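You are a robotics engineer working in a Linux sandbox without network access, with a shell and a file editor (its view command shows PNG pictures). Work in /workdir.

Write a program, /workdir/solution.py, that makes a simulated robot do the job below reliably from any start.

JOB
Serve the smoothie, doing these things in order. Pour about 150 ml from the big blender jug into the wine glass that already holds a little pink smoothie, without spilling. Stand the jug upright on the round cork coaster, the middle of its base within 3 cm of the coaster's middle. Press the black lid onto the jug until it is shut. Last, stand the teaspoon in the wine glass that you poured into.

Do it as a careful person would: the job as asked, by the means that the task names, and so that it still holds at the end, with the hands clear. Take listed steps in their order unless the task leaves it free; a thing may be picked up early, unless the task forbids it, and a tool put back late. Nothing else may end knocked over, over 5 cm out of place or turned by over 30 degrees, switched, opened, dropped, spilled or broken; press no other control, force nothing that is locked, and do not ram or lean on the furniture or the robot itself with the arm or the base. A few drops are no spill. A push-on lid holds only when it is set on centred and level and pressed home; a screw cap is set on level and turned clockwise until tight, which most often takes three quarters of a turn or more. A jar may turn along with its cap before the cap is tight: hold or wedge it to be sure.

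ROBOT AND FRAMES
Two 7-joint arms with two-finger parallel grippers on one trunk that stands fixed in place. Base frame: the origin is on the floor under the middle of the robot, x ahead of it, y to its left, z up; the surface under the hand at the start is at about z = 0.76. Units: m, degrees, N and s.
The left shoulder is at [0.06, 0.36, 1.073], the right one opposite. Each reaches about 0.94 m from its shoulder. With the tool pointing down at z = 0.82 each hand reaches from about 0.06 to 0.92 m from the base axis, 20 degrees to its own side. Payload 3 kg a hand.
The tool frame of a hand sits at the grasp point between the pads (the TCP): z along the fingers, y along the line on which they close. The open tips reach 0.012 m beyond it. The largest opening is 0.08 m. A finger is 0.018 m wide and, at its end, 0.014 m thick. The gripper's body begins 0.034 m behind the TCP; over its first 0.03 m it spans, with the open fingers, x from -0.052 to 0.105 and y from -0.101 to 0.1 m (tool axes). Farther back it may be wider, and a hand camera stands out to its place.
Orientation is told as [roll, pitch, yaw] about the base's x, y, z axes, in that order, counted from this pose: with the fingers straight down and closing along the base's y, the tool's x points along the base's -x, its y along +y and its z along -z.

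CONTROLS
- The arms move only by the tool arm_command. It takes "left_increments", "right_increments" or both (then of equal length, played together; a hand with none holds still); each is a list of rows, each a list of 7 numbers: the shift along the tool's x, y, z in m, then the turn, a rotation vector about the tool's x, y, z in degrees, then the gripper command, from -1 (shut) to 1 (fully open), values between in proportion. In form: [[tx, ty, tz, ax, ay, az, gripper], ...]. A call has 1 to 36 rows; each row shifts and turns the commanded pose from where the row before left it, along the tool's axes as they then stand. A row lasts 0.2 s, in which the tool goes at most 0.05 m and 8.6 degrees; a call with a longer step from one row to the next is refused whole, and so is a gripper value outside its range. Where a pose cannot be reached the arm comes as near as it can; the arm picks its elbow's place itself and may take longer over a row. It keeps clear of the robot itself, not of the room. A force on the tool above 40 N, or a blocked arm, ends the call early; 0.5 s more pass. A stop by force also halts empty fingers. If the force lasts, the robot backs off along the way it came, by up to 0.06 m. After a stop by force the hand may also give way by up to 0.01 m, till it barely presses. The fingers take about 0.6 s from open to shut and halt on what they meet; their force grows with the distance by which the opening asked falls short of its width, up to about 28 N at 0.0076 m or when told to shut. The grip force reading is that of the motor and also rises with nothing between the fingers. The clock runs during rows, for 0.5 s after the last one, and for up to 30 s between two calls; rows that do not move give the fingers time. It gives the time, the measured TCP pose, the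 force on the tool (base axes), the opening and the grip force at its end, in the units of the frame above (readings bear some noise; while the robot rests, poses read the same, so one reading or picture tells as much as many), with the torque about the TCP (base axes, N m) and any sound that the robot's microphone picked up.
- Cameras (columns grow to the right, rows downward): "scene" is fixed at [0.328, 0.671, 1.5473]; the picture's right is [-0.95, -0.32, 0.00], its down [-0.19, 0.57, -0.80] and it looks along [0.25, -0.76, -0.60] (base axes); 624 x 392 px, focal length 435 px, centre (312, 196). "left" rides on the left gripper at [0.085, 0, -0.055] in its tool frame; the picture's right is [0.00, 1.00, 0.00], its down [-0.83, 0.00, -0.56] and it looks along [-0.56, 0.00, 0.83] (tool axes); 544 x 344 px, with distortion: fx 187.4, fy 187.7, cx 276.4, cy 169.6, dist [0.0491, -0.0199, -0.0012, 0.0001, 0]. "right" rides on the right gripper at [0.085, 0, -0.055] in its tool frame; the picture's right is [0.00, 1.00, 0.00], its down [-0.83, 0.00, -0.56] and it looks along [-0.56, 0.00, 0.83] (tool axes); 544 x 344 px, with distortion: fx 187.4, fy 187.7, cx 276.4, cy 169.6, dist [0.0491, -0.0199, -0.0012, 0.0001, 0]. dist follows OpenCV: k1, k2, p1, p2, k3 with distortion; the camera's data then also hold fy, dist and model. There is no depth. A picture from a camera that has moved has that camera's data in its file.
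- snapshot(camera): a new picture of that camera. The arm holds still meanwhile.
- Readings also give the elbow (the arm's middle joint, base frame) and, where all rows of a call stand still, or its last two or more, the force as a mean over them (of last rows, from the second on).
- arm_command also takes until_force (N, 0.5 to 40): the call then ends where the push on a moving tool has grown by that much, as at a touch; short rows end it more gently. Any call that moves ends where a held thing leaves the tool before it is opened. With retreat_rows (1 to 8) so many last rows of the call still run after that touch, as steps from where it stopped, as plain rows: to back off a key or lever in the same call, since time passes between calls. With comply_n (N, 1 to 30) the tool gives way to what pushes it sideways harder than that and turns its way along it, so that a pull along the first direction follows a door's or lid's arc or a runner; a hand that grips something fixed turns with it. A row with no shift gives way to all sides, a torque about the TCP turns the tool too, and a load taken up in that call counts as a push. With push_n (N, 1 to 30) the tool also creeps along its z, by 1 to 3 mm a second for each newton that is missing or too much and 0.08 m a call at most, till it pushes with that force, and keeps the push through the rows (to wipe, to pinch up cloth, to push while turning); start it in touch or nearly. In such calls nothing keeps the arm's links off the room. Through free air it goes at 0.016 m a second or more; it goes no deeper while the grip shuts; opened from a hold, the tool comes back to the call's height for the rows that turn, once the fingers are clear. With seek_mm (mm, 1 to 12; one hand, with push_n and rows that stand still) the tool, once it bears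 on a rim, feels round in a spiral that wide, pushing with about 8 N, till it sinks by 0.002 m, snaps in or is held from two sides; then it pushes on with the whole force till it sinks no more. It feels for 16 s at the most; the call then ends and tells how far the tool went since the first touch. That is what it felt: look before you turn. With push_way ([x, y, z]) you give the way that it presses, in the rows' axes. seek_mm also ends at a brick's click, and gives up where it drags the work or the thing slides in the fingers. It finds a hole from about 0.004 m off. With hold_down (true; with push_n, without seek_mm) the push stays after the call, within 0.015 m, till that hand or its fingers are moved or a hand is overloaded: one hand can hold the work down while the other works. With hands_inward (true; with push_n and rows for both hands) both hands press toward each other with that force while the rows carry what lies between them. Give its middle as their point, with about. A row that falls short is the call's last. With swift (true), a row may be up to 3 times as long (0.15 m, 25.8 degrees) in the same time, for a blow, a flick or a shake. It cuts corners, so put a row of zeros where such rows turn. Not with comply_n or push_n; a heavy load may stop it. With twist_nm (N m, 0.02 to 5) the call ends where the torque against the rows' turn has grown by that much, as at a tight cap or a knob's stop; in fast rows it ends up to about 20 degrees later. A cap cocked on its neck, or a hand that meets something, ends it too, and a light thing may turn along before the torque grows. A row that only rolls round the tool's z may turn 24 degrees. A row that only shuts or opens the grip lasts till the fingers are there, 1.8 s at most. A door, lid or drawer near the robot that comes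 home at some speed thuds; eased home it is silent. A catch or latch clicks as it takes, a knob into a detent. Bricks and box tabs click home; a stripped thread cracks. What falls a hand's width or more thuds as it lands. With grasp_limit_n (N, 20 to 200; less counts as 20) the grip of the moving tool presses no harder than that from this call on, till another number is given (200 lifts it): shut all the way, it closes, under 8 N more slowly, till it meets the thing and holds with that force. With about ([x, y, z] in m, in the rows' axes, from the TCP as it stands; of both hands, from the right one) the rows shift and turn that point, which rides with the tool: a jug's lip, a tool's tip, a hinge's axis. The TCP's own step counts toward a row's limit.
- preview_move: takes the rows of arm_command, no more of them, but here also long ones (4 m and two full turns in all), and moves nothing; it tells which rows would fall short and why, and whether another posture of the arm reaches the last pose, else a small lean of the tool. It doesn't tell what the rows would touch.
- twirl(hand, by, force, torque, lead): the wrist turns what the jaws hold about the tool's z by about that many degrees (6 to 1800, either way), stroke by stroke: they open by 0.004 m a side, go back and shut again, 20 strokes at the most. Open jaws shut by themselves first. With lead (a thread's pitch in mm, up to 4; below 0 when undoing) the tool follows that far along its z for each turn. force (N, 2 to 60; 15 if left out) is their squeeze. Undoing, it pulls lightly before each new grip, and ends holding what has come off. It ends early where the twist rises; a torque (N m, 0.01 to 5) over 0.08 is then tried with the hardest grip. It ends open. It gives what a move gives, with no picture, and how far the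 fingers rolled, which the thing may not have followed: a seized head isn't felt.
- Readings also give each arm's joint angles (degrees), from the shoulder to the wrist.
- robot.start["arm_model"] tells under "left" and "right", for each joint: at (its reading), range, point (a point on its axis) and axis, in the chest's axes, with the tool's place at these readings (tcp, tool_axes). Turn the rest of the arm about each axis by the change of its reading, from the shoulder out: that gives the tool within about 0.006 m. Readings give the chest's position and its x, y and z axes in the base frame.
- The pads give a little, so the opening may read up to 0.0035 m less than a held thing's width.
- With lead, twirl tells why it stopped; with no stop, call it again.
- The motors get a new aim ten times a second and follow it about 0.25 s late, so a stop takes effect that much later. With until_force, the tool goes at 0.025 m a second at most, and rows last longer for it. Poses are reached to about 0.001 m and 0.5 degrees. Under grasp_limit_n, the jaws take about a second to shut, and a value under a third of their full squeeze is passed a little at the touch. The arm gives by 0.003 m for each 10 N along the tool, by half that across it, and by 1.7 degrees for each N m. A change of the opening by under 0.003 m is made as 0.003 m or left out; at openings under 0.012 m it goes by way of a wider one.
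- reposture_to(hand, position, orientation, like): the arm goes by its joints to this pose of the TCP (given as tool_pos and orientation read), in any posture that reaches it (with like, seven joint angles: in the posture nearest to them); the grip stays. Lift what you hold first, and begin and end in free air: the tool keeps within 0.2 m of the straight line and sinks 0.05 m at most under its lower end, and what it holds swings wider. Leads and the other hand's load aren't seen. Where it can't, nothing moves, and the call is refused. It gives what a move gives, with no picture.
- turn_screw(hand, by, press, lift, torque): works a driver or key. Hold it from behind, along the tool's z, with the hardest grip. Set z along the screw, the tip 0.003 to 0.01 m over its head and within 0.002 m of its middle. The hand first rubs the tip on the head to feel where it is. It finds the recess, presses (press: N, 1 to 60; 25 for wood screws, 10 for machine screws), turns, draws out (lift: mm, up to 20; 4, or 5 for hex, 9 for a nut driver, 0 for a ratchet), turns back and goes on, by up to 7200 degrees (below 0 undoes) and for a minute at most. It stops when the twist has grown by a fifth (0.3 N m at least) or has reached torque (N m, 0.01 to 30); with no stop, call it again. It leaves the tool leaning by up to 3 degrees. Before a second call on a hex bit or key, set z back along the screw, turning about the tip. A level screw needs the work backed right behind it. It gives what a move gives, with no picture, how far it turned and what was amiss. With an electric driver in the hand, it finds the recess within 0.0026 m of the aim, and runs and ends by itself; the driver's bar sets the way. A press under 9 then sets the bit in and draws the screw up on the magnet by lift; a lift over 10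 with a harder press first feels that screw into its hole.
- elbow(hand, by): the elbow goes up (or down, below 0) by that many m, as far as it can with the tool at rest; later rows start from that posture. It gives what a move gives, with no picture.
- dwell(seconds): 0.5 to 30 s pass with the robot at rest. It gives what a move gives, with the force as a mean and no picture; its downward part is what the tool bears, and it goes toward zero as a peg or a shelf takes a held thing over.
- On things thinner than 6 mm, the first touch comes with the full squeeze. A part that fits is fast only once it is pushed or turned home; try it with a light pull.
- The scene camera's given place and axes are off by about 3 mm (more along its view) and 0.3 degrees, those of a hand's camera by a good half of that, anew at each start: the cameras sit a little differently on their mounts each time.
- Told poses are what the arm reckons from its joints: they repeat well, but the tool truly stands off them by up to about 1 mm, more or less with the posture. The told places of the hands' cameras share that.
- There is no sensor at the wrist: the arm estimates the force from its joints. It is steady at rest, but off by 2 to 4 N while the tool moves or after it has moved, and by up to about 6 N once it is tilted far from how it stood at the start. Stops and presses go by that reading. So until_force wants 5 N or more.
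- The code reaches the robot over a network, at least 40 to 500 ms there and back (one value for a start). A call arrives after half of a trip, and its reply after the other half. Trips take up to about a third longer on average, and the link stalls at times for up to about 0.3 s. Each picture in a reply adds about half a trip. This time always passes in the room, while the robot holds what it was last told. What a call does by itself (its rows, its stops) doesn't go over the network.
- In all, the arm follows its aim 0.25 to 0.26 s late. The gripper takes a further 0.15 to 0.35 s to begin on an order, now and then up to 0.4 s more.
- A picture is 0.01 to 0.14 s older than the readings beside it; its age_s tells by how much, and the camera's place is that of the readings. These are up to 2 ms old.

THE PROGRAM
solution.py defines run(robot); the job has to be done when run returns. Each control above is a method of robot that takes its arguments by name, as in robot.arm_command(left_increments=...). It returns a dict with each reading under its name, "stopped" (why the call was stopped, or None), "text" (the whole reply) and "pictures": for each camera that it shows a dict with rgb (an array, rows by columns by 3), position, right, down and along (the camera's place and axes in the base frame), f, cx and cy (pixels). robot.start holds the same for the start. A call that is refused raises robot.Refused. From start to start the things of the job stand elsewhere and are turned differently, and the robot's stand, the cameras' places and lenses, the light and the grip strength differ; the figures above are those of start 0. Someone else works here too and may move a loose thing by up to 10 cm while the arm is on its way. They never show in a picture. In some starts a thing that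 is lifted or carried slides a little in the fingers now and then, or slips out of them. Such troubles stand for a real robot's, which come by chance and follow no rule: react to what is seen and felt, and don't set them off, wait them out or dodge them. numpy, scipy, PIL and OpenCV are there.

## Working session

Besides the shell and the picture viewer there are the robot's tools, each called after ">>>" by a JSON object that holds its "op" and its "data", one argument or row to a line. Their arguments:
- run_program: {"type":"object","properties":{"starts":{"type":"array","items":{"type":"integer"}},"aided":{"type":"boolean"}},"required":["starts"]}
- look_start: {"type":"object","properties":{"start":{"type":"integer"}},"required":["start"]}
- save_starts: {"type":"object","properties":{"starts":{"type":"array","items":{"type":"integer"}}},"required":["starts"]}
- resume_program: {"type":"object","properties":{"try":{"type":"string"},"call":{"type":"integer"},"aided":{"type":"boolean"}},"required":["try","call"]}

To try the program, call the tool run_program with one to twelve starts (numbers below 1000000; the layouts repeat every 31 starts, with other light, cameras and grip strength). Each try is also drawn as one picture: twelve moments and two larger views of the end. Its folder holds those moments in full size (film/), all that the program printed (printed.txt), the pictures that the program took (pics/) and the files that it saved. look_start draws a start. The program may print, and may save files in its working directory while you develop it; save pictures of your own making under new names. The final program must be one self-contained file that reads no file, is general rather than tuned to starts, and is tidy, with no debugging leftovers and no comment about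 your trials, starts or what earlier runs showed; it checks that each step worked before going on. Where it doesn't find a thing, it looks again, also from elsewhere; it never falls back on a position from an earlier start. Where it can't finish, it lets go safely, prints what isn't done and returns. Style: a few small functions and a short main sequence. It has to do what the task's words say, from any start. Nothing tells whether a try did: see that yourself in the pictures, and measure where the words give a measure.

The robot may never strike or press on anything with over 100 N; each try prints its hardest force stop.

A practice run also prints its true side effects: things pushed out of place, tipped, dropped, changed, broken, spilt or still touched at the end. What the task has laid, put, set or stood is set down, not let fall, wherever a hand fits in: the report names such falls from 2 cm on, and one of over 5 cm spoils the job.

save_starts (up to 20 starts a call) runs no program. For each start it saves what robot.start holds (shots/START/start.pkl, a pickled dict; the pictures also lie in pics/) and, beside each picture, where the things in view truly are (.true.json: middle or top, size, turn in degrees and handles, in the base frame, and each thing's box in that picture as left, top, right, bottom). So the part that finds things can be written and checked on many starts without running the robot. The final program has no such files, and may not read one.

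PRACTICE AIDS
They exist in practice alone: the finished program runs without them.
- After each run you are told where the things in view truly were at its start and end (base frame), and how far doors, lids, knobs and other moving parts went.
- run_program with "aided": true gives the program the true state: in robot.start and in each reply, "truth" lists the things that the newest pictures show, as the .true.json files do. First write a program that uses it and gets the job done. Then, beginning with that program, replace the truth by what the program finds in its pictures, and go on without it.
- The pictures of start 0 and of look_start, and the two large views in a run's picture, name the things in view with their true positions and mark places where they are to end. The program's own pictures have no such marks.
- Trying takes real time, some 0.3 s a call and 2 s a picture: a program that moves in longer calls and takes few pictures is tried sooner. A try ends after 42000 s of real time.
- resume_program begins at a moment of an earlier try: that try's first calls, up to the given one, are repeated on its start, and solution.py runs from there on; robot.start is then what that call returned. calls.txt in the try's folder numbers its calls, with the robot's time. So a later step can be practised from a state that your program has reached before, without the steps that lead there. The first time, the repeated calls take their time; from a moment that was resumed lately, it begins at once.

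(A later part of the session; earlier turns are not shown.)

```bash
cd /workdir; mkdir -p dev v; cat > dev/tab.py <<'E'
import json,pickle,glob,os
for s in sorted(int(x) for x in os.listdir('shots')):
    th={}
    for c in('scene','left','right'):
        for t in json.load(open(f'shots/{s}/pics/000_{c}.true.json'))['things']:
            th[(t['name'],tuple(t['centre']))]=t
    d=pickle.load(open(f'shots/{s}/start.pkl','rb'))
    print(s,d['left_tool_pos'],d['right_tool_pos'],d['chest position'],d['pictures']['scene']['position'],d['pictures']['scene']['f'],d['pictures']['left']['f'])
    for k,t in sorted(th.items()): print('    ',t['name'],t['centre'],t['size'],t['yaw'],t['foot_top_z'],t.get('handles',''))
E
python3 dev/tab.py
```

```text
0 [0.5573, 0.1703, 1.2512] [0.5262, -0.202, 1.242] [-0.0, 0.0, 1.0729] [0.328  0.671  1.5473] 435.3 187.4
     blender jug [0.57, -0.131, 0.873] [0.205, 0.143, 0.225] 90.0 [0.76, 0.985] [[0.57, -0.219, 0.915]]
     coaster [0.566, 0.064, 0.763] [0.1, 0.1, 0.006] -50.0 [0.76, 0.766] 
     teaspoon [0.408, -0.171, 0.767] [0.14, 0.029, 0.014] 164.0 [0.76, 0.774] [[0.427, -0.176, 0.767]]
     wine glass [0.675, -0.295, 0.86] [0.077, 0.077, 0.2] -90.0 [0.76, 0.959] 
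     wine glass [0.845, 0.037, 0.86] [0.077, 0.077, 0.2] 122.0 [0.76, 0.959] 
1 [0.4637, 0.3337, 1.2211] [0.471, -0.1161, 1.2785] [0.0002, 0.0002, 1.0731] [ 1.3221 -0.2068  1.4639] 499.5 187.4
     blender jug [0.699, -0.029, 0.873] [0.205, 0.143, 0.225] 90.0 [0.76, 0.985] [[0.699, -0.117, 0.915]]
     coaster [0.63, 0.163, 0.763] [0.1, 0.1, 0.006] 152.0 [0.76, 0.766] 
     teaspoon [0.598, -0.307, 0.767] [0.14, 0.029, 0.014] 164.0 [0.76, 0.774] [[0.617, -0.312, 0.767]]
     wine glass [0.739, 0.306, 0.86] [0.077, 0.077, 0.2] -64.0 [0.76, 0.959] 
2 [0.5143, 0.1655, 1.289] [0.4996, -0.2466, 1.2284] [-0.0001, -0.0, 1.073] [0.7821 0.6064 1.7111] 452.0 187.4
     blender jug [0.646, -0.046, 0.873] [0.205, 0.143, 0.225] 90.0 [0.76, 0.985] [[0.646, -0.134, 0.915]]
     coaster [0.464, -0.001, 0.763] [0.1, 0.1, 0.006] 15.0 [0.76, 0.766] 
     teaspoon [0.498, -0.152, 0.767] [0.14, 0.029, 0.014] 109.0 [0.76, 0.774] [[0.504, -0.17, 0.767]]
     wine glass [0.725, -0.245, 0.86] [0.077, 0.077, 0.2] -90.0 [0.76, 0.959] 
     wine glass [0.937, -0.017, 0.86] [0.077, 0.077, 0.2] -133.0 [0.76, 0.959] 
3 [0.5401, 0.3235, 1.2412] [0.6187, -0.2129, 1.2637] [-0.0001, -0.0, 1.073] [0.8578 0.4857 1.7193] 459.6 187.4
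     blender jug [0.616, 0.0, 0.873] [0.205, 0.143, 0.225] 90.0 [0.76, 0.985] [[0.616, -0.088, 0.915]]
     coaster [0.458, -0.027, 0.763] [0.1, 0.1, 0.006] -82.0 [0.76, 0.766] 
     teaspoon [0.453, -0.242, 0.767] [0.14, 0.029, 0.014] 81.0 [0.76, 0.774] [[0.45, -0.261, 0.767]]
     wine glass [0.725, -0.245, 0.86] [0.077, 0.077, 0.2] -90.0 [0.76, 0.959] 
     wine glass [0.851, 0.148, 0.86] [0.077, 0.077, 0.2] 106.0 [0.76, 0.959] 
4 [0.5848, 0.3275, 1.2636] [0.6324, -0.2038, 1.2047] [0.0001, -0.0001, 1.0729] [0.1334 0.7091 1.4615] 502.7 187.4
     blender jug [0.57, -0.081, 0.873] [0.205, 0.143, 0.225] 90.0 [0.76, 0.985] [[0.57, -0.169, 0.915]]
     coaster [0.4, 0.003, 0.763] [0.1, 0.1, 0.006] 173.0 [0.76, 0.766] 
     paper straw [0.745, 0.435, 0.868] [0.197, 0.006, 0.006] 145.0 [0.77, 0.967] 
     paper straw [0.752, 0.441, 0.868] [0.197, 0.006, 0.006] 134.0 [0.77, 0.967] 
     paper straw [0.772, 0.386, 0.868] [0.197, 0.006, 0.006] -84.0 [0.77, 0.967] 
     paper straw [0.785, 0.39, 0.868] [0.197, 0.006, 0.006] -50.0 [0.77, 0.967] 
     shot glass of chia seeds [0.729, -0.108, 0.798] [0.039, 0.039, 0.077] -90.0 [0.76, 0.837] 
     tall glass [0.67, -0.345, 0.835] [0.064, 0.062, 0.15] -90.0 [0.76, 0.91] 
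     teaspoon [0.549, -0.256, 0.767] [0.14, 0.029, 0.014] 151.0 [0.76, 0.774] [[0.566, -0.265, 0.767]]
     wine glass [0.666, 0.247, 0.86] [0.077, 0.077, 0.2] 45.0 [0.76, 0.959] 
     wine glass [0.675, -0.245, 0.86] [0.077, 0.077, 0.2] -90.0 [0.76, 0.959] 
5 [0.558, 0.3752, 1.2499] [0.4668, -0.1329, 1.2695] [-0.0, -0.0002, 1.0731] [0.9426 0.5283 1.6764] 498.7 187.4
     blender jug [0.629, 0.09, 0.873] [0.205, 0.143, 0.225] 90.0 [0.76, 0.985] [[0.629, 0.002, 0.915]]
     coaster [0.461, 0.139, 0.763] [0.1, 0.1, 0.006] -175.0 [0.76, 0.766] 
     teaspoon [0.557, -0.319, 0.767] [0.14, 0.029, 0.014] 35.0 [0.76, 0.774] [[0.541, -0.33, 0.767]]
     wine glass [0.81, 0.057, 0.86] [0.077, 0.077, 0.2] 76.0 [0.76, 0.959] 
6 [0.5152, 0.14, 1.2207] [0.5996, -0.2433, 1.2906] [0.0001, 0.0, 1.0731] [ 1.3896 -0.6105  1.7828] 538.5 187.4
     blender jug [0.553, -0.198, 0.873] [0.205, 0.143, 0.225] 90.0 [0.76, 0.985] [[0.553, -0.286, 0.915]]
     coaster [0.429, 0.062, 0.763] [0.1, 0.1, 0.006] -70.0 [0.76, 0.766] 
     teaspoon [0.562, -0.4, 0.767] [0.14, 0.029, 0.014] -107.0 [0.76, 0.774] [[0.567, -0.382, 0.767]]
     wine glass [0.675, -0.295, 0.86] [0.077, 0.077, 0.2] -90.0 [0.76, 0.959] 
     wine glass [0.733, 0.152, 0.86] [0.077, 0.077, 0.2] 22.0 [0.76, 0.959] 
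7 [0.555, 0.2462, 1.2334] [0.5676, -0.1834, 1.2112] [-0.0001, 0.0001, 1.0728] [0.6671 0.751  1.5387] 496.7 187.4
     blender jug [0.62, -0.131, 0.873] [0.205, 0.143, 0.225] 90.0 [0.76, 0.985] [[0.62, -0.219, 0.915]]
     coaster [0.497, 0.074, 0.763] [0.1, 0.1, 0.006] -97.0 [0.76, 0.766] 
     teaspoon [0.453, -0.151, 0.767] [0.14, 0.029, 0.014] 167.0 [0.76, 0.774] [[0.472, -0.155, 0.767]]
     wine glass [0.725, -0.295, 0.86] [0.077, 0.077, 0.2] -90.0 [0.76, 0.959] 
     wine glass [0.822, 0.255, 0.86] [0.077, 0.077, 0.2] 18.0 [0.76, 0.959] 
8 [0.4821, 0.2459, 1.281] [0.5201, -0.2612, 1.2729] [-0.0, 0.0, 1.0731] [ 0.8927 -0.3184  1.6639] 413.1 187.4
     blender jug [0.591, -0.114, 0.873] [0.205, 0.143, 0.225] 90.0 [0.76, 0.985] [[0.591, -0.202, 0.915]]
     coaster [0.476, 0.061, 0.763] [0.1, 0.1, 0.006] 4.0 [0.76, 0.766] 
     teaspoon [0.44, -0.14, 0.767] [0.14, 0.029, 0.014] 54.0 [0.76, 0.774] [[0.429, -0.156, 0.767]]
     wine glass [0.681, 0.086, 0.86] [0.077, 0.077, 0.2] 106.0 [0.76, 0.959] 
     wine glass [0.725, -0.295, 0.86] [0.077, 0.077, 0.2] -90.0 [0.76, 0.959] 
9 [0.452, 0.2448, 1.2204] [0.5719, -0.1513, 1.2543] [0.0001, 0.0001, 1.0731] [ 0.4083 -0.7937  1.5061] 344.9 187.4
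     blender jug [0.53, -0.041, 0.873] [0.205, 0.143, 0.225] 90.0 [0.76, 0.985] [[0.53, -0.129, 0.915]]
     coaster [0.394, 0.132, 0.763] [0.1, 0.1, 0.006] 177.0 [0.76, 0.766] 
     teaspoon [0.521, -0.337, 0.767] [0.14, 0.029, 0.014] 26.0 [0.76, 0.774] [[0.504, -0.346, 0.767]]
     wine glass [0.675, -0.195, 0.86] [0.077, 0.077, 0.2] -90.0 [0.76, 0.959] 
     wine glass [0.806, 0.215, 0.86] [0.077, 0.077, 0.2] -159.0 [0.76, 0.959] 
10 [0.4712, 0.1147, 1.2803] [0.6004, -0.3028, 1.2673] [-0.0001, 0.0, 1.073] [1.0125 0.5623 1.5067] 511.7 187.4
     blender jug [0.55, -0.238, 0.873] [0.205, 0.143, 0.225] 90.0 [0.76, 0.985] [[0.55, -0.326, 0.915]]
     coaster [0.493, 0.086, 0.763] [0.1, 0.1, 0.006] -75.0 [0.76, 0.766] 
     teaspoon [0.598, -0.429, 0.767] [0.14, 0.029, 0.014] -83.0 [0.76, 0.774] [[0.596, -0.41, 0.767]]
     wine glass [0.725, -0.295, 0.86] [0.077, 0.077, 0.2] -90.0 [0.76, 0.959] 
     wine glass [0.779, -0.006, 0.86] [0.077, 0.077, 0.2] -31.0 [0.76, 0.959] 
11 [0.5713, 0.2826, 1.2574] [0.4631, -0.1447, 1.2631] [-0.0001, 0.0001, 1.0729] [0.8489 0.7698 1.9741] 538.5 187.4
     blender jug [0.636, 0.045, 0.873] [0.205, 0.143, 0.225] 90.0 [0.76, 0.985] [[0.636, -0.043, 0.915]]
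     coaster [0.456, 0.09, 0.763] [0.1, 0.1, 0.006] -115.0 [0.76, 0.766] 
     teaspoon [0.488, -0.084, 0.767] [0.14, 0.029, 0.014] 111.0 [0.76, 0.774] [[0.495, -0.102, 0.767]]
     wine glass [0.858, 0.114, 0.86] [0.077, 0.077, 0.2] 79.0 [0.76, 0.959] 
12 [0.4845, 0.1753, 1.2897] [0.5436, -0.2316, 1.2066] [-0.0, -0.0001, 1.0732] [ 1.235  -0.2131  1.4736] 538.5 187.4
     blender jug [0.482, -0.126, 0.873] [0.205, 0.143, 0.225] 90.0 [0.76, 0.985] [[0.482, -0.214, 0.915]]
     coaster [0.404, 0.062, 0.763] [0.1, 0.1, 0.006] 135.0 [0.76, 0.766] 
     tall glass [0.67, -0.395, 0.835] [0.064, 0.062, 0.15] -90.0 [0.76, 0.91] 
     teaspoon [0.391, -0.38, 0.767] [0.14, 0.029, 0.014] -112.0 [0.76, 0.774] [[0.398, -0.362, 0.767]]
     wine glass [0.65, 0.073, 0.86] [0.077, 0.077, 0.2] 93.0 [0.76, 0.959] 
     wine glass [0.675, -0.295, 0.86] [0.077, 0.077, 0.2] -90.0 [0.76, 0.959] 
13 [0.5482, 0.271, 1.2512] [0.5845, -0.1428, 1.27] [-0.0002, -0.0001, 1.073] [ 0.1459 -0.7129  1.5035] 379.8 187.4
     blender jug [0.654, -0.075, 0.873] [0.205, 0.143, 0.225] 90.0 [0.76, 0.985] [[0.654, -0.163, 0.915]]
     coaster [0.503, 0.122, 0.763] [0.1, 0.1, 0.006] 140.0 [0.76, 0.766] 
     teaspoon [0.568, -0.317, 0.767] [0.14, 0.029, 0.014] -93.0 [0.76, 0.774] [[0.569, -0.298, 0.767]]
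     wine glass [0.678, 0.196, 0.86] [0.077, 0.077, 0.2] 160.0 [0.76, 0.959] 
     wine glass [0.725, -0.245, 0.86] [0.077, 0.077, 0.2] -90.0 [0.76, 0.959] 
14 [0.4659, 0.2418, 1.2182] [0.4871, -0.2227, 1.2207] [0.0001, -0.0001, 1.073] [0.9451 0.4435 1.7262] 511.4 187.4
     blender jug [0.655, -0.09, 0.873] [0.205, 0.143, 0.225] 90.0 [0.76, 0.985] [[0.655, -0.178, 0.915]]
     blender lid [0.528, 0.292, 0.782] [0.162, 0.147, 0.045] -90.0 [0.76, 0.805] [[0.528, 0.3, 0.795]]
     coaster [0.66, 0.113, 0.763] [0.1, 0.1, 0.006] 42.0 [0.76, 0.766] 
     teaspoon [0.55, -0.455, 0.767] [0.14, 0.029, 0.014] -126.0 [0.76, 0.774] [[0.561, -0.439, 0.767]]
     wine glass [0.725, -0.245, 0.86] [0.077, 0.077, 0.2] -90.0 [0.76, 0.959] 
     wine glass [0.815, 0.081, 0.86] [0.077, 0.077, 0.2] 171.0 [0.76, 0.959] 
15 [0.4797, 0.0757, 1.2885] [0.5437, -0.2708, 1.2033] [-0.0002, 0.0, 1.073] [0.8218 0.9425 1.7089] 538.5 187.4
     blender jug [0.4, -0.192, 0.873] [0.205, 0.143, 0.225] 90.0 [0.76, 0.985] [[0.4, -0.28, 0.915]]
     coaster [0.61, 0.057, 0.763] [0.1, 0.1, 0.006] 98.0 [0.76, 0.766] 
     tall glass [0.67, -0.395, 0.835] [0.064, 0.062, 0.15] -90.0 [0.76, 0.91] 
     teaspoon [0.55, -0.383, 0.767] [0.14, 0.029, 0.014] -56.0 [0.76, 0.774] [[0.539, -0.367, 0.767]]
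     wine glass [0.675, -0.295, 0.86] [0.077, 0.077, 0.2] -90.0 [0.76, 0.959] 
     wine glass [0.741, -0.013, 0.86] [0.077, 0.077, 0.2] -57.0 [0.76, 0.959] 
16 [0.4942, 0.1431, 1.2601] [0.4661, -0.306, 1.2835] [-0.0001, 0.0001, 1.073] [0.3086 0.6704 1.5751] 432.1 187.4
     blender jug [0.54, -0.284, 0.873] [0.205, 0.143, 0.225] 90.0 [0.76, 0.985] [[0.54, -0.372, 0.915]]
     coaster [0.646, -0.01, 0.763] [0.1, 0.1, 0.006] 55.0 [0.76, 0.766] 
     teaspoon [0.427, -0.403, 0.767] [0.14, 0.029, 0.014] 82.0 [0.76, 0.774] [[0.425, -0.422, 0.767]]
     wine glass [0.685, 0.169, 0.86] [0.077, 0.077, 0.2] 58.0 [0.76, 0.96] 
17 [0.5026, 0.2354, 1.2945] [0.4627, -0.1447, 1.2794] [-0.0001, 0.0001, 1.0731] [1.063  0.2716 1.7704] 396.6 187.4
     blender jug [0.62, -0.081, 0.873] [0.205, 0.143, 0.225] 90.0 [0.76, 0.985] [[0.62, -0.169, 0.915]]
     coaster [0.469, 0.038, 0.763] [0.1, 0.1, 0.006] -20.0 [0.76, 0.766] 
     teaspoon [0.545, -0.354, 0.767] [0.14, 0.029, 0.014] 163.0 [0.76, 0.774] [[0.564, -0.359, 0.767]]
     wine glass [0.871, 0.179, 0.86] [0.077, 0.077, 0.2] -51.0 [0.76, 0.959] 
18 [0.5666, 0.1635, 1.2999] [0.5031, -0.2757, 1.2885] [-0.0001, 0.0, 1.073] [ 1.0471 -0.1993  1.7434] 498.0 187.4
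     blender jug [0.599, -0.131, 0.873] [0.205, 0.143, 0.225] 90.0 [0.76, 0.985] [[0.599, -0.219, 0.915]]
     coaster [0.486, 0.053, 0.763] [0.1, 0.1, 0.006] -153.0 [0.76, 0.766] 
     teaspoon [0.462, -0.282, 0.767] [0.14, 0.029, 0.014] -108.0 [0.76, 0.774] [[0.468, -0.264, 0.767]]
     wine glass [0.796, 0.013, 0.86] [0.077, 0.077, 0.2] 110.0 [0.76, 0.959] 
19 [0.5185, 0.2507, 1.2279] [0.6282, -0.2723, 1.2034] [-0.0, -0.0, 1.073] [0.8863 0.457  1.7425] 531.7 187.4
     blender jug [0.639, -0.088, 0.873] [0.205, 0.143, 0.225] 90.0 [0.76, 0.985] [[0.639, -0.176, 0.915]]
     coaster [0.489, 0.085, 0.763] [0.1, 0.1, 0.006] -90.0 [0.76, 0.766] 
     tall glass [0.72, -0.345, 0.835] [0.064, 0.062, 0.15] -90.0 [0.76, 0.91] 
     teaspoon [0.476, -0.343, 0.767] [0.14, 0.029, 0.014] -35.0 [0.76, 0.774] [[0.46, -0.332, 0.767]]
     wine glass [0.725, -0.245, 0.86] [0.077, 0.077, 0.2] -90.0 [0.76, 0.959] 
     wine glass [0.85, 0.094, 0.86] [0.077, 0.077, 0.2] 98.0 [0.76, 0.959] 
20 [0.5309, 0.3491, 1.2863] [0.5818, -0.1827, 1.2429] [0.0, 0.0, 1.073] [ 1.2518 -0.0774  1.5503] 538.5 187.4
     blender jug [0.57, -0.031, 0.873] [0.205, 0.143, 0.225] 90.0 [0.76, 0.985] [[0.57, -0.119, 0.915]]
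     coaster [0.444, 0.158, 0.763] [0.1, 0.1, 0.006] 12.0 [0.76, 0.766] 
     tall glass [0.67, -0.295, 0.835] [0.064, 0.062, 0.15] -90.0 [0.76, 0.91] 
     teaspoon [0.47, -0.311, 0.767] [0.14, 0.029, 0.014] -29.0 [0.76, 0.774] [[0.453, -0.302, 0.767]]
     wine glass [0.675, -0.195, 0.86] [0.077, 0.077, 0.2] -90.0 [0.76, 0.959] 
     wine glass [0.719, 0.3, 0.86] [0.077, 0.077, 0.2] -64.0 [0.76, 0.959] 
21 [0.5997, 0.3352, 1.2966] [0.5976, -0.1852, 1.2068] [-0.0, 0.0001, 1.073] [1.1231 0.3191 1.7512] 396.2 187.4
     blender jug [0.62, -0.081, 0.873] [0.205, 0.143, 0.225] 90.0 [0.76, 0.985] [[0.62, -0.169, 0.915]]
     coaster [0.646, 0.132, 0.763] [0.1, 0.1, 0.006] 166.0 [0.76, 0.766] 
     tall glass [0.72, -0.345, 0.835] [0.064, 0.062, 0.15] -90.0 [0.76, 0.91] 
     teaspoon [0.559, -0.289, 0.767] [0.14, 0.029, 0.014] 69.0 [0.76, 0.774] [[0.552, -0.307, 0.767]]
     wine glass [0.725, -0.245, 0.86] [0.077, 0.077, 0.2] -90.0 [0.76, 0.959] 
     wine glass [0.919, 0.254, 0.86] [0.077, 0.077, 0.2] 26.0 [0.76, 0.959] 
22 [0.5522, 0.3137, 1.2335] [0.4975, -0.2062, 1.2653] [-0.0003, -0.0, 1.073] [1.1901 0.7836 1.7049] 538.5 187.4
     blender jug [0.652, -0.085, 0.873] [0.205, 0.143, 0.225] 90.0 [0.76, 0.985] [[0.652, -0.173, 0.915]]
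     coaster [0.555, 0.119, 0.763] [0.1, 0.1, 0.006] -15.0 [0.76, 0.766] 
     teaspoon [0.445, -0.073, 0.767] [0.14, 0.029, 0.014] -51.0 [0.76, 0.774] [[0.433, -0.058, 0.767]]
     wine glass [0.785, 0.17, 0.86] [0.077, 0.077, 0.2] 145.0 [0.76, 0.959] 
23 [0.522, 0.3349, 1.261] [0.5115, -0.0717, 1.2277] [-0.0001, -0.0, 1.0729] [0.2657 0.7481 1.4559] 454.9 187.4
     blender jug [0.573, 0.073, 0.873] [0.205, 0.143, 0.225] 90.0 [0.76, 0.985] [[0.573, -0.015, 0.915]]
     coaster [0.409, 0.048, 0.763] [0.1, 0.1, 0.006] 141.0 [0.76, 0.766] 
     teaspoon [0.438, -0.254, 0.767] [0.14, 0.029, 0.014] 46.0 [0.76, 0.774] [[0.425, -0.268, 0.767]]
     wine glass [0.675, -0.195, 0.86] [0.077, 0.077, 0.2] -90.0 [0.76, 0.959] 
     wine glass [0.702, 0.242, 0.86] [0.077, 0.077, 0.2] 71.0 [0.76, 0.959] 
24 [0.4703, 0.2284, 1.2593] [0.5932, -0.2773, 1.2506] [-0.0, 0.0, 1.073] [0.8748 0.5732 1.5183] 441.6 187.4
     blender jug [0.602, -0.203, 0.873] [0.205, 0.143, 0.225] 90.0 [0.76, 0.985] [[0.602, -0.291, 0.915]]
     coaster [0.518, 0.088, 0.763] [0.1, 0.1, 0.006] -61.0 [0.76, 0.766] 
     teaspoon [0.462, -0.085, 0.767] [0.14, 0.029, 0.014] -85.0 [0.76, 0.774] [[0.46, -0.066, 0.767]]
     wine glass [0.699, 0.166, 0.86] [0.077, 0.077, 0.2] -147.0 [0.76, 0.959] 
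     wine glass [0.725, -0.245, 0.86] [0.077, 0.077, 0.2] -90.0 [0.76, 0.959] 
25 [0.5456, 0.3102, 1.2969] [0.5406, -0.2003, 1.2579] [0.0, 0.0002, 1.073] [0.865  0.5369 1.6629] 441.3 187.4
     blender jug [0.54, 0.041, 0.873] [0.205, 0.143, 0.225] 90.0 [0.76, 0.985] [[0.54, -0.047, 0.915]]
     coaster [0.701, 0.109, 0.763] [0.1, 0.1, 0.006] -169.0 [0.76, 0.766] 
     teaspoon [0.515, -0.244, 0.767] [0.14, 0.029, 0.014] 156.0 [0.76, 0.774] [[0.533, -0.252, 0.767]]
     wine glass [0.847, 0.157, 0.86] [0.077, 0.077, 0.2] 45.0 [0.76, 0.959] 
26 [0.5642, 0.3078, 1.2988] [0.5997, -0.2211, 1.2015] [-0.0, 0.0001, 1.0728] [ 0.9834 -0.2199  1.6869] 423.6 187.4
     blender jug [0.63, -0.091, 0.873] [0.205, 0.143, 0.225] 90.0 [0.76, 0.985] [[0.63, -0.179, 0.915]]
     coaster [0.621, 0.113, 0.763] [0.1, 0.1, 0.006] -19.0 [0.76, 0.766] 
     tall glass [0.72, -0.345, 0.835] [0.064, 0.062, 0.15] -90.0 [0.76, 0.91] 
     teaspoon [0.479, -0.135, 0.767] [0.14, 0.029, 0.014] 49.0 [0.76, 0.774] [[0.466, -0.15, 0.767]]
     wine glass [0.702, 0.256, 0.86] [0.077, 0.077, 0.2] -108.0 [0.76, 0.959] 
     wine glass [0.725, -0.245, 0.86] [0.077, 0.077, 0.2] -90.0 [0.76, 0.959] 
27 [0.4615, 0.1505, 1.276] [0.5008, -0.2328, 1.2157] [-0.0, 0.0, 1.0729] [0.7214 0.6758 1.5745] 456.0 187.4
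     blender jug [0.468, -0.142, 0.873] [0.205, 0.143, 0.225] 90.0 [0.76, 0.985] [[0.468, -0.23, 0.915]]
     coaster [0.583, 0.118, 0.763] [0.1, 0.1, 0.006] -169.0 [0.76, 0.766] 
     teaspoon [0.565, -0.347, 0.767] [0.14, 0.029, 0.014] -15.0 [0.76, 0.774] [[0.546, -0.342, 0.767]]
     wine glass [0.673, -0.028, 0.86] [0.077, 0.077, 0.2] -103.0 [0.76, 0.959] 
     wine glass [0.725, -0.245, 0.86] [0.077, 0.077, 0.2] -90.0 [0.76, 0.959] 
28 [0.6086, 0.2314, 1.2421] [0.5909, -0.1605, 1.2078] [0.0001, 0.0001, 1.073] [1.0434 0.5697 1.9873] 538.5 187.4
     blender jug [0.637, -0.017, 0.873] [0.205, 0.143, 0.225] 90.0 [0.76, 0.985] [[0.637, -0.105, 0.915]]
     coaster [0.461, -0.028, 0.763] [0.1, 0.1, 0.006] -119.0 [0.76, 0.766] 
     teaspoon [0.508, -0.346, 0.767] [0.14, 0.029, 0.014] -175.0 [0.76, 0.774] [[0.527, -0.344, 0.767]]
     wine glass [0.725, -0.245, 0.86] [0.077, 0.077, 0.2] -90.0 [0.76, 0.959] 
     wine glass [0.781, 0.138, 0.86] [0.077, 0.077, 0.2] 1.0 [0.76, 0.959] 
29 [0.5255, 0.2458, 1.2392] [0.6363, -0.2703, 1.2039] [-0.0001, 0.0, 1.0731] [0.7962 0.4698 1.747 ] 538.5 187.4
     blender jug [0.597, -0.011, 0.873] [0.205, 0.143, 0.225] 90.0 [0.76, 0.985] [[0.597, -0.099, 0.915]]
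     coaster [0.418, 0.007, 0.763] [0.1, 0.1, 0.006] -69.0 [0.76, 0.766] 
     tall glass [0.67, -0.345, 0.835] [0.064, 0.062, 0.15] -90.0 [0.76, 0.91] 
     teaspoon [0.513, -0.263, 0.767] [0.14, 0.029, 0.014] -95.0 [0.76, 0.774] [[0.515, -0.244, 0.767]]
     wine glass [0.675, -0.245, 0.86] [0.077, 0.077, 0.2] -90.0 [0.76, 0.959] 
     wine glass [0.822, 0.167, 0.86] [0.077, 0.077, 0.2] 123.0 [0.76, 0.959] 
30 [0.5122, 0.2885, 1.2928] [0.4944, -0.139, 1.2989] [-0.0001, -0.0001, 1.073] [1.0657 0.0328 1.6781] 538.5 187.4
     blender jug [0.62, -0.081, 0.873] [0.205, 0.143, 0.225] 90.0 [0.76, 0.985] [[0.62, -0.169, 0.915]]
     coaster [0.453, -0.013, 0.763] [0.1, 0.1, 0.006] 108.0 [0.76, 0.766] 
     teaspoon [0.486, -0.227, 0.767] [0.14, 0.029, 0.014] 118.0 [0.76, 0.774] [[0.495, -0.244, 0.767]]
     wine glass [0.709, 0.15, 0.86] [0.077, 0.077, 0.2] 176.0 [0.76, 0.959] 
31 [0.6269, 0.1877, 1.2024] [0.6084, -0.3219, 1.2158] [-0.0002, -0.0, 1.0731] [ 0.9496 -0.6121  1.5952] 538.5 187.4
     blender jug [0.57, -0.131, 0.873] [0.205, 0.143, 0.225] 90.0 [0.76, 0.985] [[0.57, -0.219, 0.915]]
     coaster [0.566, 0.064, 0.763] [0.1, 0.1, 0.006] -50.0 [0.76, 0.766] 
     glass of straws [0.769, 0.366, 0.835] [0.087, 0.084, 0.15] -90.0 [0.76, 0.91] 
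     paper straw [0.745, 0.385, 0.868] [0.197, 0.006, 0.006] 145.0 [0.77, 0.967] 
     paper straw [0.752, 0.391, 0.868] [0.197, 0.006, 0.006] 134.0 [0.77, 0.967] 
     paper straw [0.772, 0.336, 0.868] [0.197, 0.006, 0.006] -84.0 [0.77, 0.967] 
     paper straw [0.785, 0.34, 0.868] [0.197, 0.006, 0.006] -50.0 [0.77, 0.967] 
     paper straw [0.792, 0.346, 0.868] [0.197, 0.006, 0.006] -37.0 [0.77, 0.967] 
     paper straw [0.792, 0.387, 0.868] [0.197, 0.006, 0.006] 48.0 [0.77, 0.967] 
     paper straw [0.797, 0.354, 0.868] [0.197, 0.006, 0.006] -26.0 [0.77, 0.967] 
     paper straw [0.798, 0.376, 0.868] [0.197, 0.006, 0.006] 15.0 [0.77, 0.967] 
     paper straw [0.8, 0.362, 0.868] [0.197, 0.006, 0.006] -14.0 [0.77, 0.967] 
     tall glass [0.67, -0.395, 0.835] [0.064, 0.062, 0.15] -90.0 [0.76, 0.91] 
     teaspoon [0.408, -0.171, 0.767] [0.14, 0.029, 0.014] 164.0 [0.76, 0.774] [[0.427, -0.176, 0.767]]
     wine glass [0.675, -0.295, 0.86] [0.077, 0.077, 0.2] -90.0 [0.76, 0.959] 
     wine glass [0.845, 0.037, 0.86] [0.077, 0.077, 0.2] 122.0 [0.76, 0.959] 
32 [0.5192, 0.2772, 1.2235] [0.465, -0.1382, 1.2375] [-0.0, 0.0, 1.073] [0.2496 0.7216 1.4902] 483.8 187.4
     blender jug [0.699, -0.029, 0.873] [0.205, 0.143, 0.225] 90.0 [0.76, 0.985] [[0.699, -0.117, 0.915]]
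     coaster [0.63, 0.163, 0.763] [0.1, 0.1, 0.006] 152.0 [0.76, 0.766] 
     teaspoon [0.598, -0.307, 0.767] [0.14, 0.029, 0.014] 164.0 [0.76, 0.774] [[0.617, -0.312, 0.767]]
     wine glass [0.739, 0.306, 0.86] [0.077, 0.077, 0.2] -64.0 [0.76, 0.959] 
33 [0.4956, 0.1915, 1.2407] [0.5822, -0.1865, 1.2505] [0.0, -0.0001, 1.0732] [ 1.0982 -0.4468  1.6252] 446.9 187.4
     blender jug [0.646, -0.046, 0.873] [0.205, 0.143, 0.225] 90.0 [0.76, 0.985] [[0.646, -0.134, 0.915]]
     coaster [0.464, -0.001, 0.763] [0.1, 0.1, 0.006] 15.0 [0.76, 0.766] 
     teaspoon [0.498, -0.152, 0.767] [0.14, 0.029, 0.014] 109.0 [0.76, 0.774] [[0.504, -0.17, 0.767]]
     wine glass [0.725, -0.245, 0.86] [0.077, 0.077, 0.2] -90.0 [0.76, 0.959] 
     wine glass [0.937, -0.017, 0.86] [0.077, 0.077, 0.2] -133.0 [0.76, 0.959] 
34 [0.5547, 0.3509, 1.2819] [0.5075, -0.147, 1.2533] [-0.0001, 0.0002, 1.073] [0.857  0.5415 1.7021] 481.0 187.4
     blender jug [0.616, 0.0, 0.873] [0.205, 0.143, 0.225] 90.0 [0.76, 0.985] [[0.616, -0.088, 0.915]]
     coaster [0.458, -0.027, 0.763] [0.1, 0.1, 0.006] -82.0 [0.76, 0.766] 
     teaspoon [0.453, -0.242, 0.767] [0.14, 0.029, 0.014] 81.0 [0.76, 0.774] [[0.45, -0.261, 0.767]]
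     wine glass [0.725, -0.245, 0.86] [0.077, 0.077, 0.2] -90.0 [0.76, 0.959] 
     wine glass [0.851, 0.148, 0.86] [0.077, 0.077, 0.2] 106.0 [0.76, 0.959] 
35 [0.5282, 0.2618, 1.2681] [0.4702, -0.1196, 1.2461] [-0.0001, -0.0001, 1.0731] [1.0147 0.0663 1.7217] 538.5 187.4
     blender jug [0.57, -0.081, 0.873] [0.205, 0.143, 0.225] 90.0 [0.76, 0.985] [[0.57, -0.169, 0.915]]
     coaster [0.4, 0.003, 0.763] [0.1, 0.1, 0.006] 173.0 [0.76, 0.766] 
     teaspoon [0.549, -0.256, 0.767] [0.14, 0.029, 0.014] 151.0 [0.76, 0.774] [[0.566, -0.265, 0.767]]
     wine glass [0.666, 0.247, 0.86] [0.077, 0.077, 0.2] 45.0 [0.76, 0.959] 
     wine glass [0.675, -0.245, 0.86] [0.077, 0.077, 0.2] -90.0 [0.76, 0.959] 
36 [0.5444, 0.2903, 1.2994] [0.5643, -0.2297, 1.2262] [0.0001, 0.0001, 1.073] [0.839  0.4538 1.7134] 465.6 187.4
     blender jug [0.629, 0.09, 0.873] [0.205, 0.143, 0.225] 90.0 [0.76, 0.985] [[0.629, 0.002, 0.915]]
     coaster [0.461, 0.139, 0.763] [0.1, 0.1, 0.006] -176.0 [0.76, 0.766] 
     teaspoon [0.557, -0.319, 0.767] [0.14, 0.029, 0.014] 35.0 [0.76, 0.774] [[0.541, -0.33, 0.767]]
     wine glass [0.725, -0.245, 0.86] [0.077, 0.077, 0.2] -90.0 [0.76, 0.959] 
     wine glass [0.81, 0.057, 0.86] [0.077, 0.077, 0.2] 76.0 [0.76, 0.959] 
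37 [0.4715, 0.115, 1.2964] [0.5053, -0.2838, 1.2116] [0.0002, -0.0, 1.0729] [1.034  0.4332 1.5613] 495.7 187.4
     blender jug [0.553, -0.198, 0.873] [0.205, 0.143, 0.225] 90.0 [0.76, 0.985] [[0.553, -0.286, 0.915]]
     coaster [0.429, 0.062, 0.763] [0.1, 0.1, 0.006] -70.0 [0.76, 0.766] 
     tall glass [0.67, -0.395, 0.835] [0.064, 0.062, 0.15] -90.0 [0.76, 0.91] 
     teaspoon [0.562, -0.4, 0.767] [0.14, 0.029, 0.014] -107.0 [0.76, 0.774] [[0.568, -0.381, 0.767]]
     wine glass [0.675, -0.295, 0.86] [0.077, 0.077, 0.2] -90.0 [0.76, 0.959] 
     wine glass [0.733, 0.152, 0.86] [0.077, 0.077, 0.2] 22.0 [0.76, 0.959] 
38 [0.4744, 0.2253, 1.2428] [0.5597, -0.2447, 1.2009] [-0.0, -0.0001, 1.073] [ 0.8187 -0.4186  1.756 ] 440.7 187.4
     blender jug [0.62, -0.131, 0.873] [0.205, 0.143, 0.225] 90.0 [0.76, 0.985] [[0.62, -0.219, 0.915]]
     coaster [0.497, 0.074, 0.763] [0.1, 0.1, 0.006] -97.0 [0.76, 0.766] 
     tall glass [0.72, -0.395, 0.835] [0.064, 0.062, 0.15] -90.0 [0.76, 0.91] 
     teaspoon [0.453, -0.151, 0.767] [0.14, 0.029, 0.014] 167.0 [0.76, 0.774] [[0.472, -0.155, 0.767]]
     wine glass [0.725, -0.295, 0.86] [0.077, 0.077, 0.2] -90.0 [0.76, 0.959] 
     wine glass [0.822, 0.255, 0.86] [0.077, 0.077, 0.2] 18.0 [0.76, 0.959] 
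39 [0.5072, 0.2808, 1.2231] [0.5747, -0.257, 1.2022] [-0.0, -0.0002, 1.0729] [ 0.8601 -0.3265  1.6562] 433.2 187.4
     blender jug [0.591, -0.114, 0.873] [0.205, 0.143, 0.225] 90.0 [0.76, 0.985] [[0.591, -0.202, 0.915]]
     blender lid [0.528, 0.242, 0.782] [0.162, 0.147, 0.045] -90.0 [0.76, 0.805] [[0.528, 0.25, 0.795]]
     coaster [0.476, 0.061, 0.763] [0.1, 0.1, 0.006] 4.0 [0.76, 0.766] 
     tall glass [0.72, -0.395, 0.835] [0.064, 0.062, 0.15] -90.0 [0.76, 0.91] 
     teaspoon [0.44, -0.14, 0.767] [0.14, 0.029, 0.014] 54.0 [0.76, 0.774] [[0.429, -0.156, 0.767]]
     wine glass [0.681, 0.086, 0.86] [0.077, 0.077, 0.2] 106.0 [0.76, 0.959] 
     wine glass [0.725, -0.295, 0.86] [0.077, 0.077, 0.2] -90.0 [0.76, 0.959] 
```

```bash
cd /workdir; cat > dev/mont.py <<'E'
import sys,cv2,numpy as np
def mont(files,out,cols,scale=1.0):
    ims=[cv2.imread(f) for f in files]
    ims=[cv2.resize(i,None,fx=scale,fy=scale,interpolation=cv2.INTER_CUBIC) for i in ims]
    h=max(i.shape[0] for i in ims); w=max(i.shape[1] for i in ims)
    rows=(len(ims)+cols-1)//cols
    M=np.zeros((rows*h,cols*w,3),np.uint8)
    for k,(i,f) in enumerate(zip(ims,files)):
        r,c=divmod(k,cols); M[r*h:r*h+i.shape[0],c*w:c*w+i.shape[1]]=i
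        cv2.putText(M,'/'.join(f.split('/')[-3::2]),(c*w+3,r*h+12),0,0.4,(0,255,255),1)
    cv2.imwrite(out,M)
if __name__=='__main__':
    mont(sys.argv[4:],sys.argv[1],int(sys.argv[2]),float(sys.argv[3]))
E
python3 dev/mont.py v/a.png 3 1 shots/{0,1,2,3,4,5,6,8,9,12,15,16}/pics/000_scene.png
python3 dev/mont.py v/b.png 1 2.5 shots/30/pics/000_scene.png
python3 dev/mont.py v/c.png 1 2.5 shots/20/pics/000_scene.png
```

```text
(no output)
```

View /workdir/v/a.png

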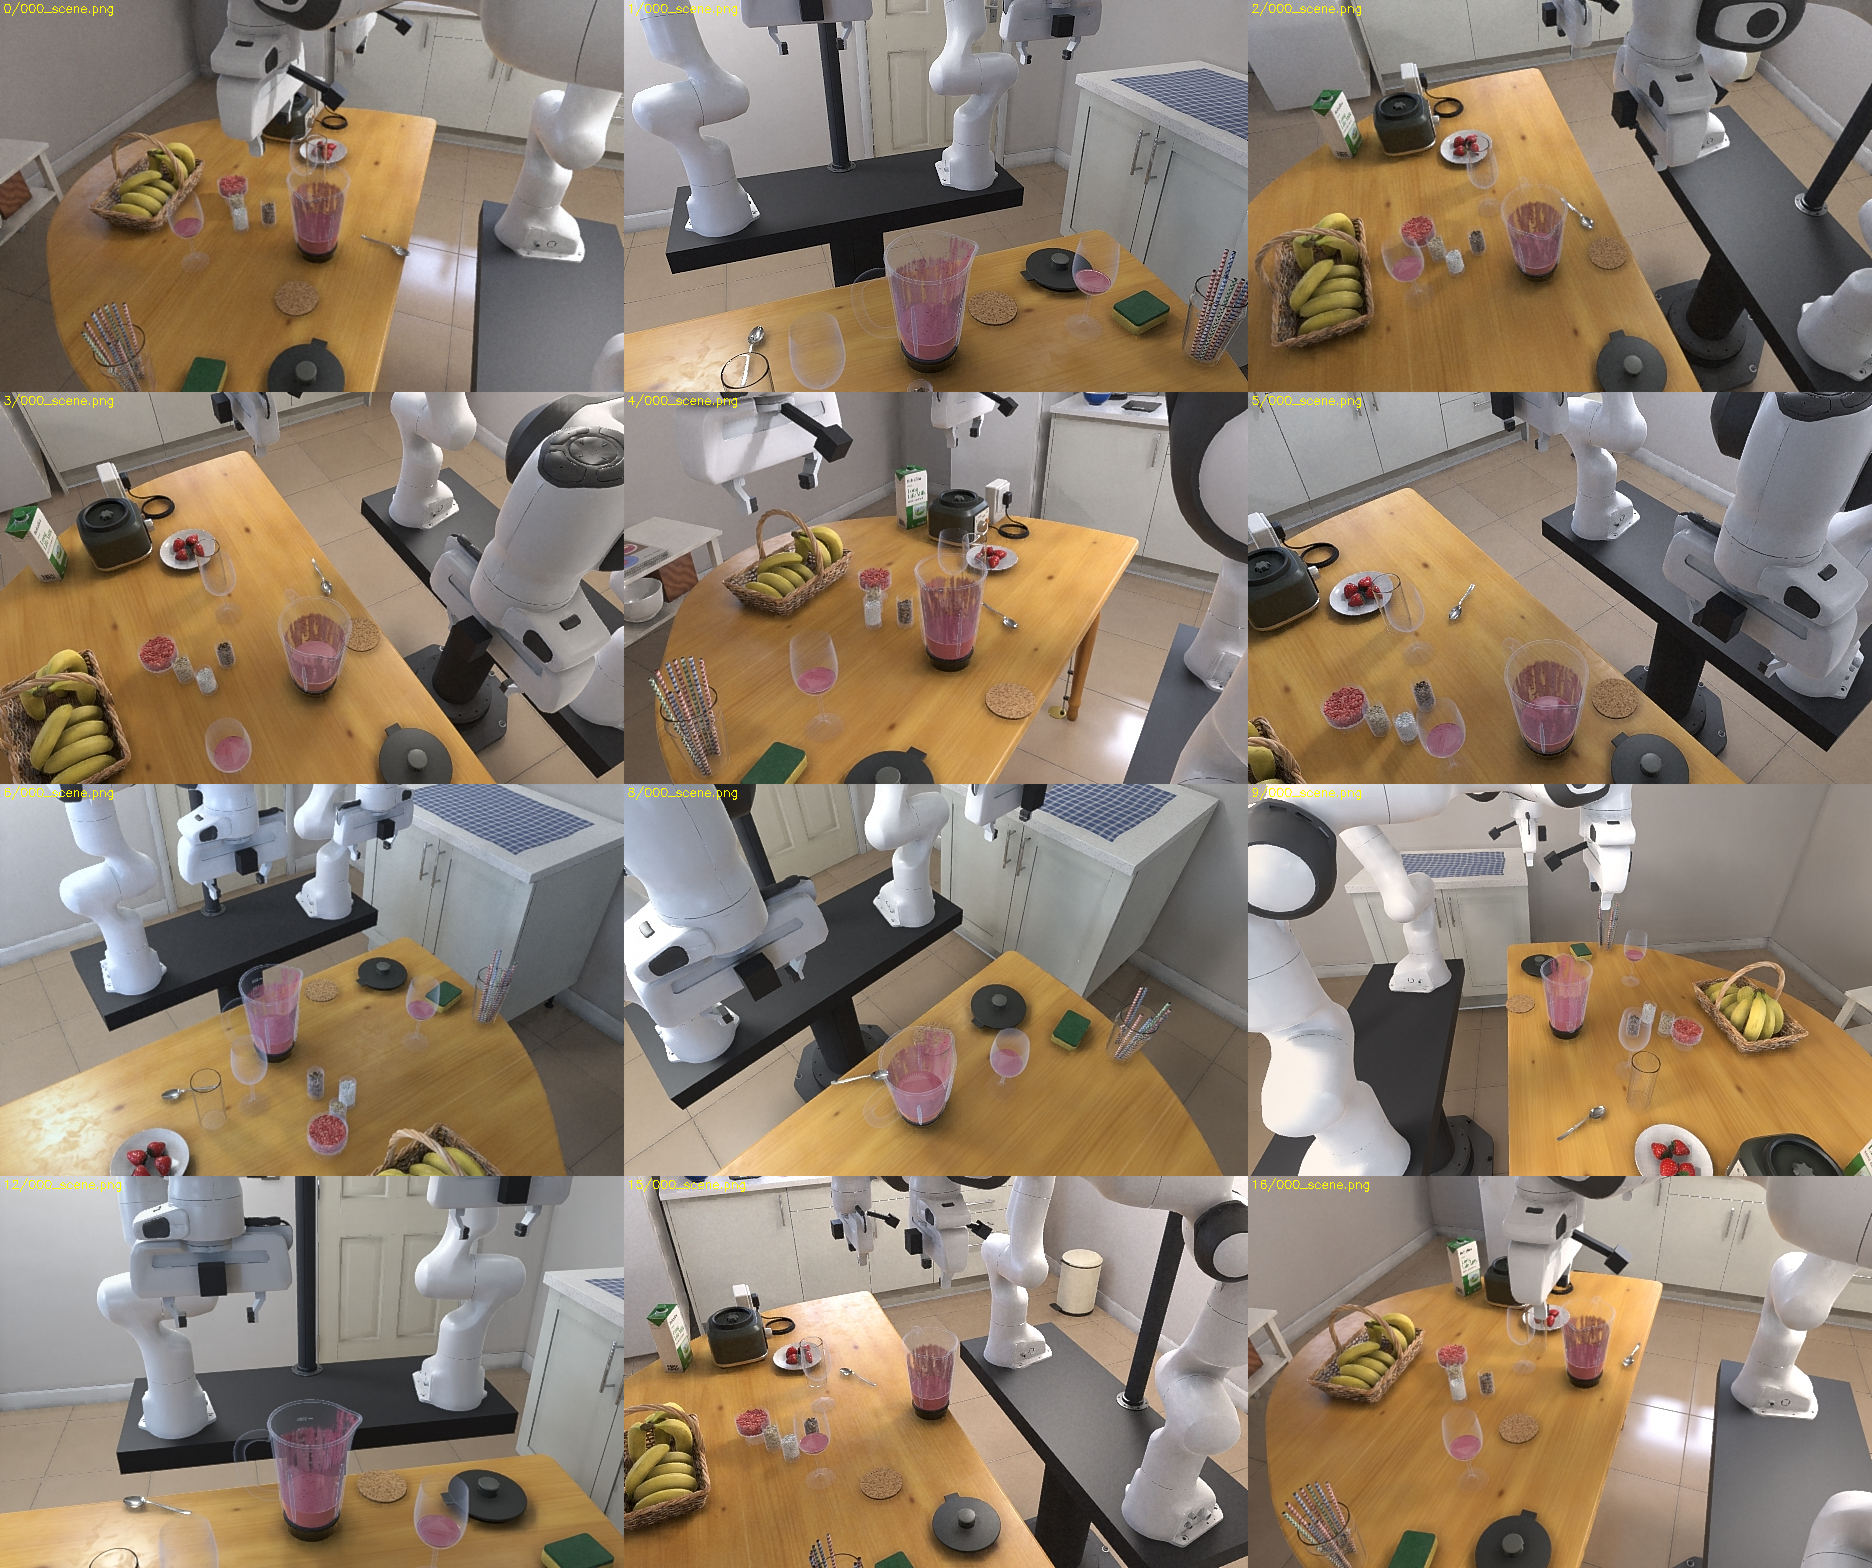

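View /workdir/v/c.png

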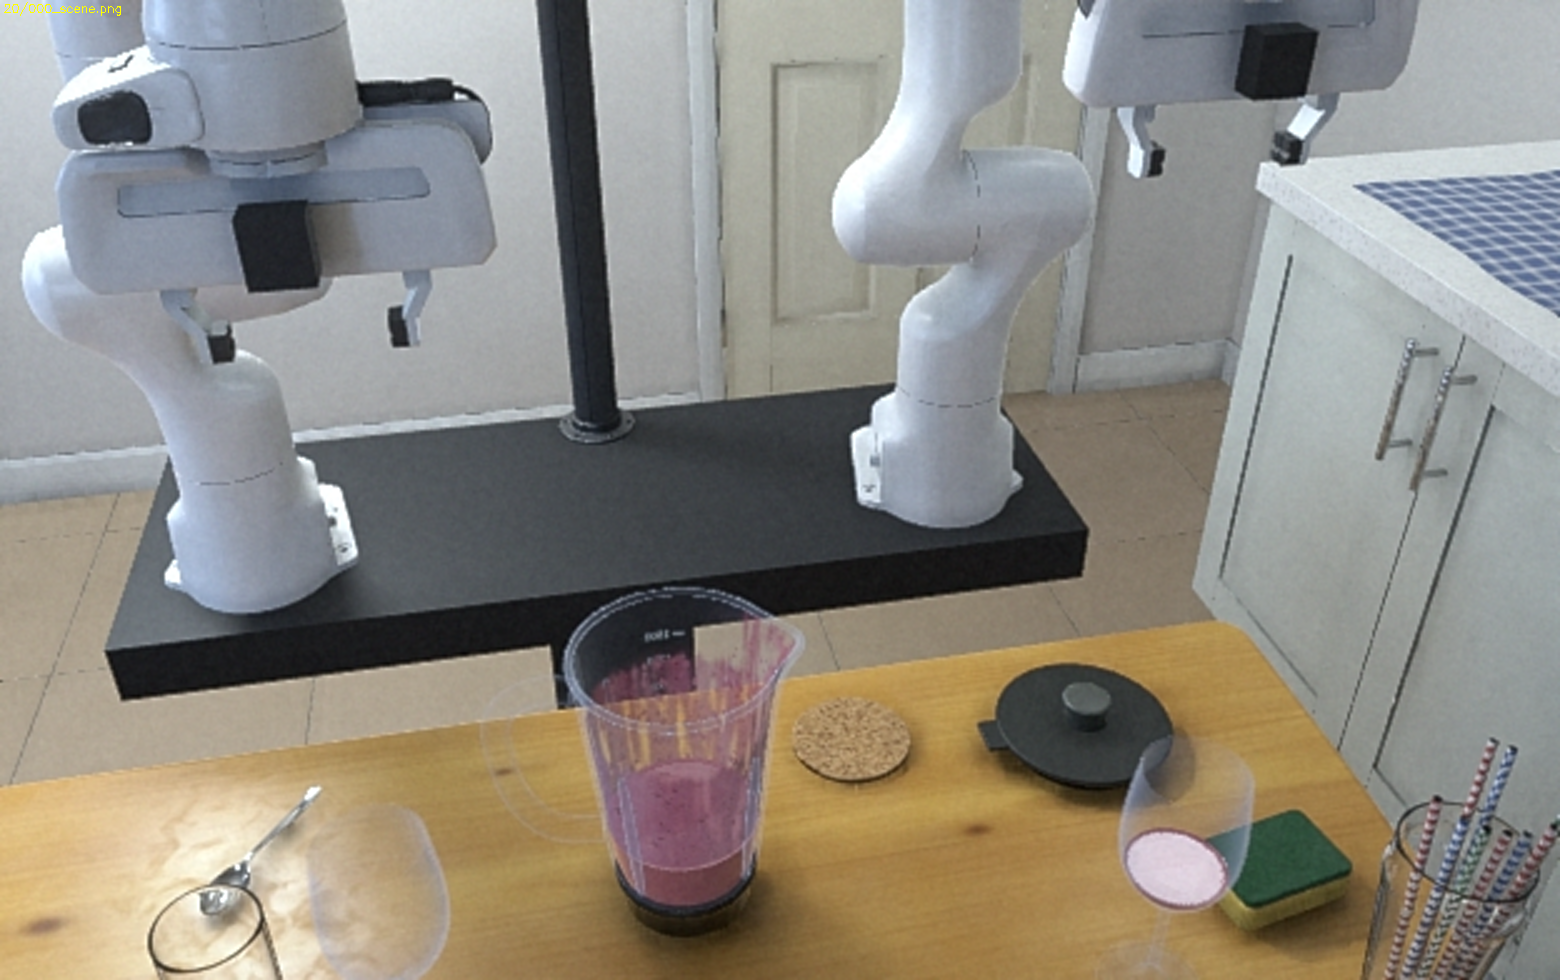

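```bash
cd /workdir; python3 dev/mont.py v/a.png 3 1.1 shots/{1,2,5,10,16,21}/pics/000_{right,left}.png; python3 dev/mont.py v/b.png 1 3 shots/12/pics/000_scene.png
```

```text
(no output)
```

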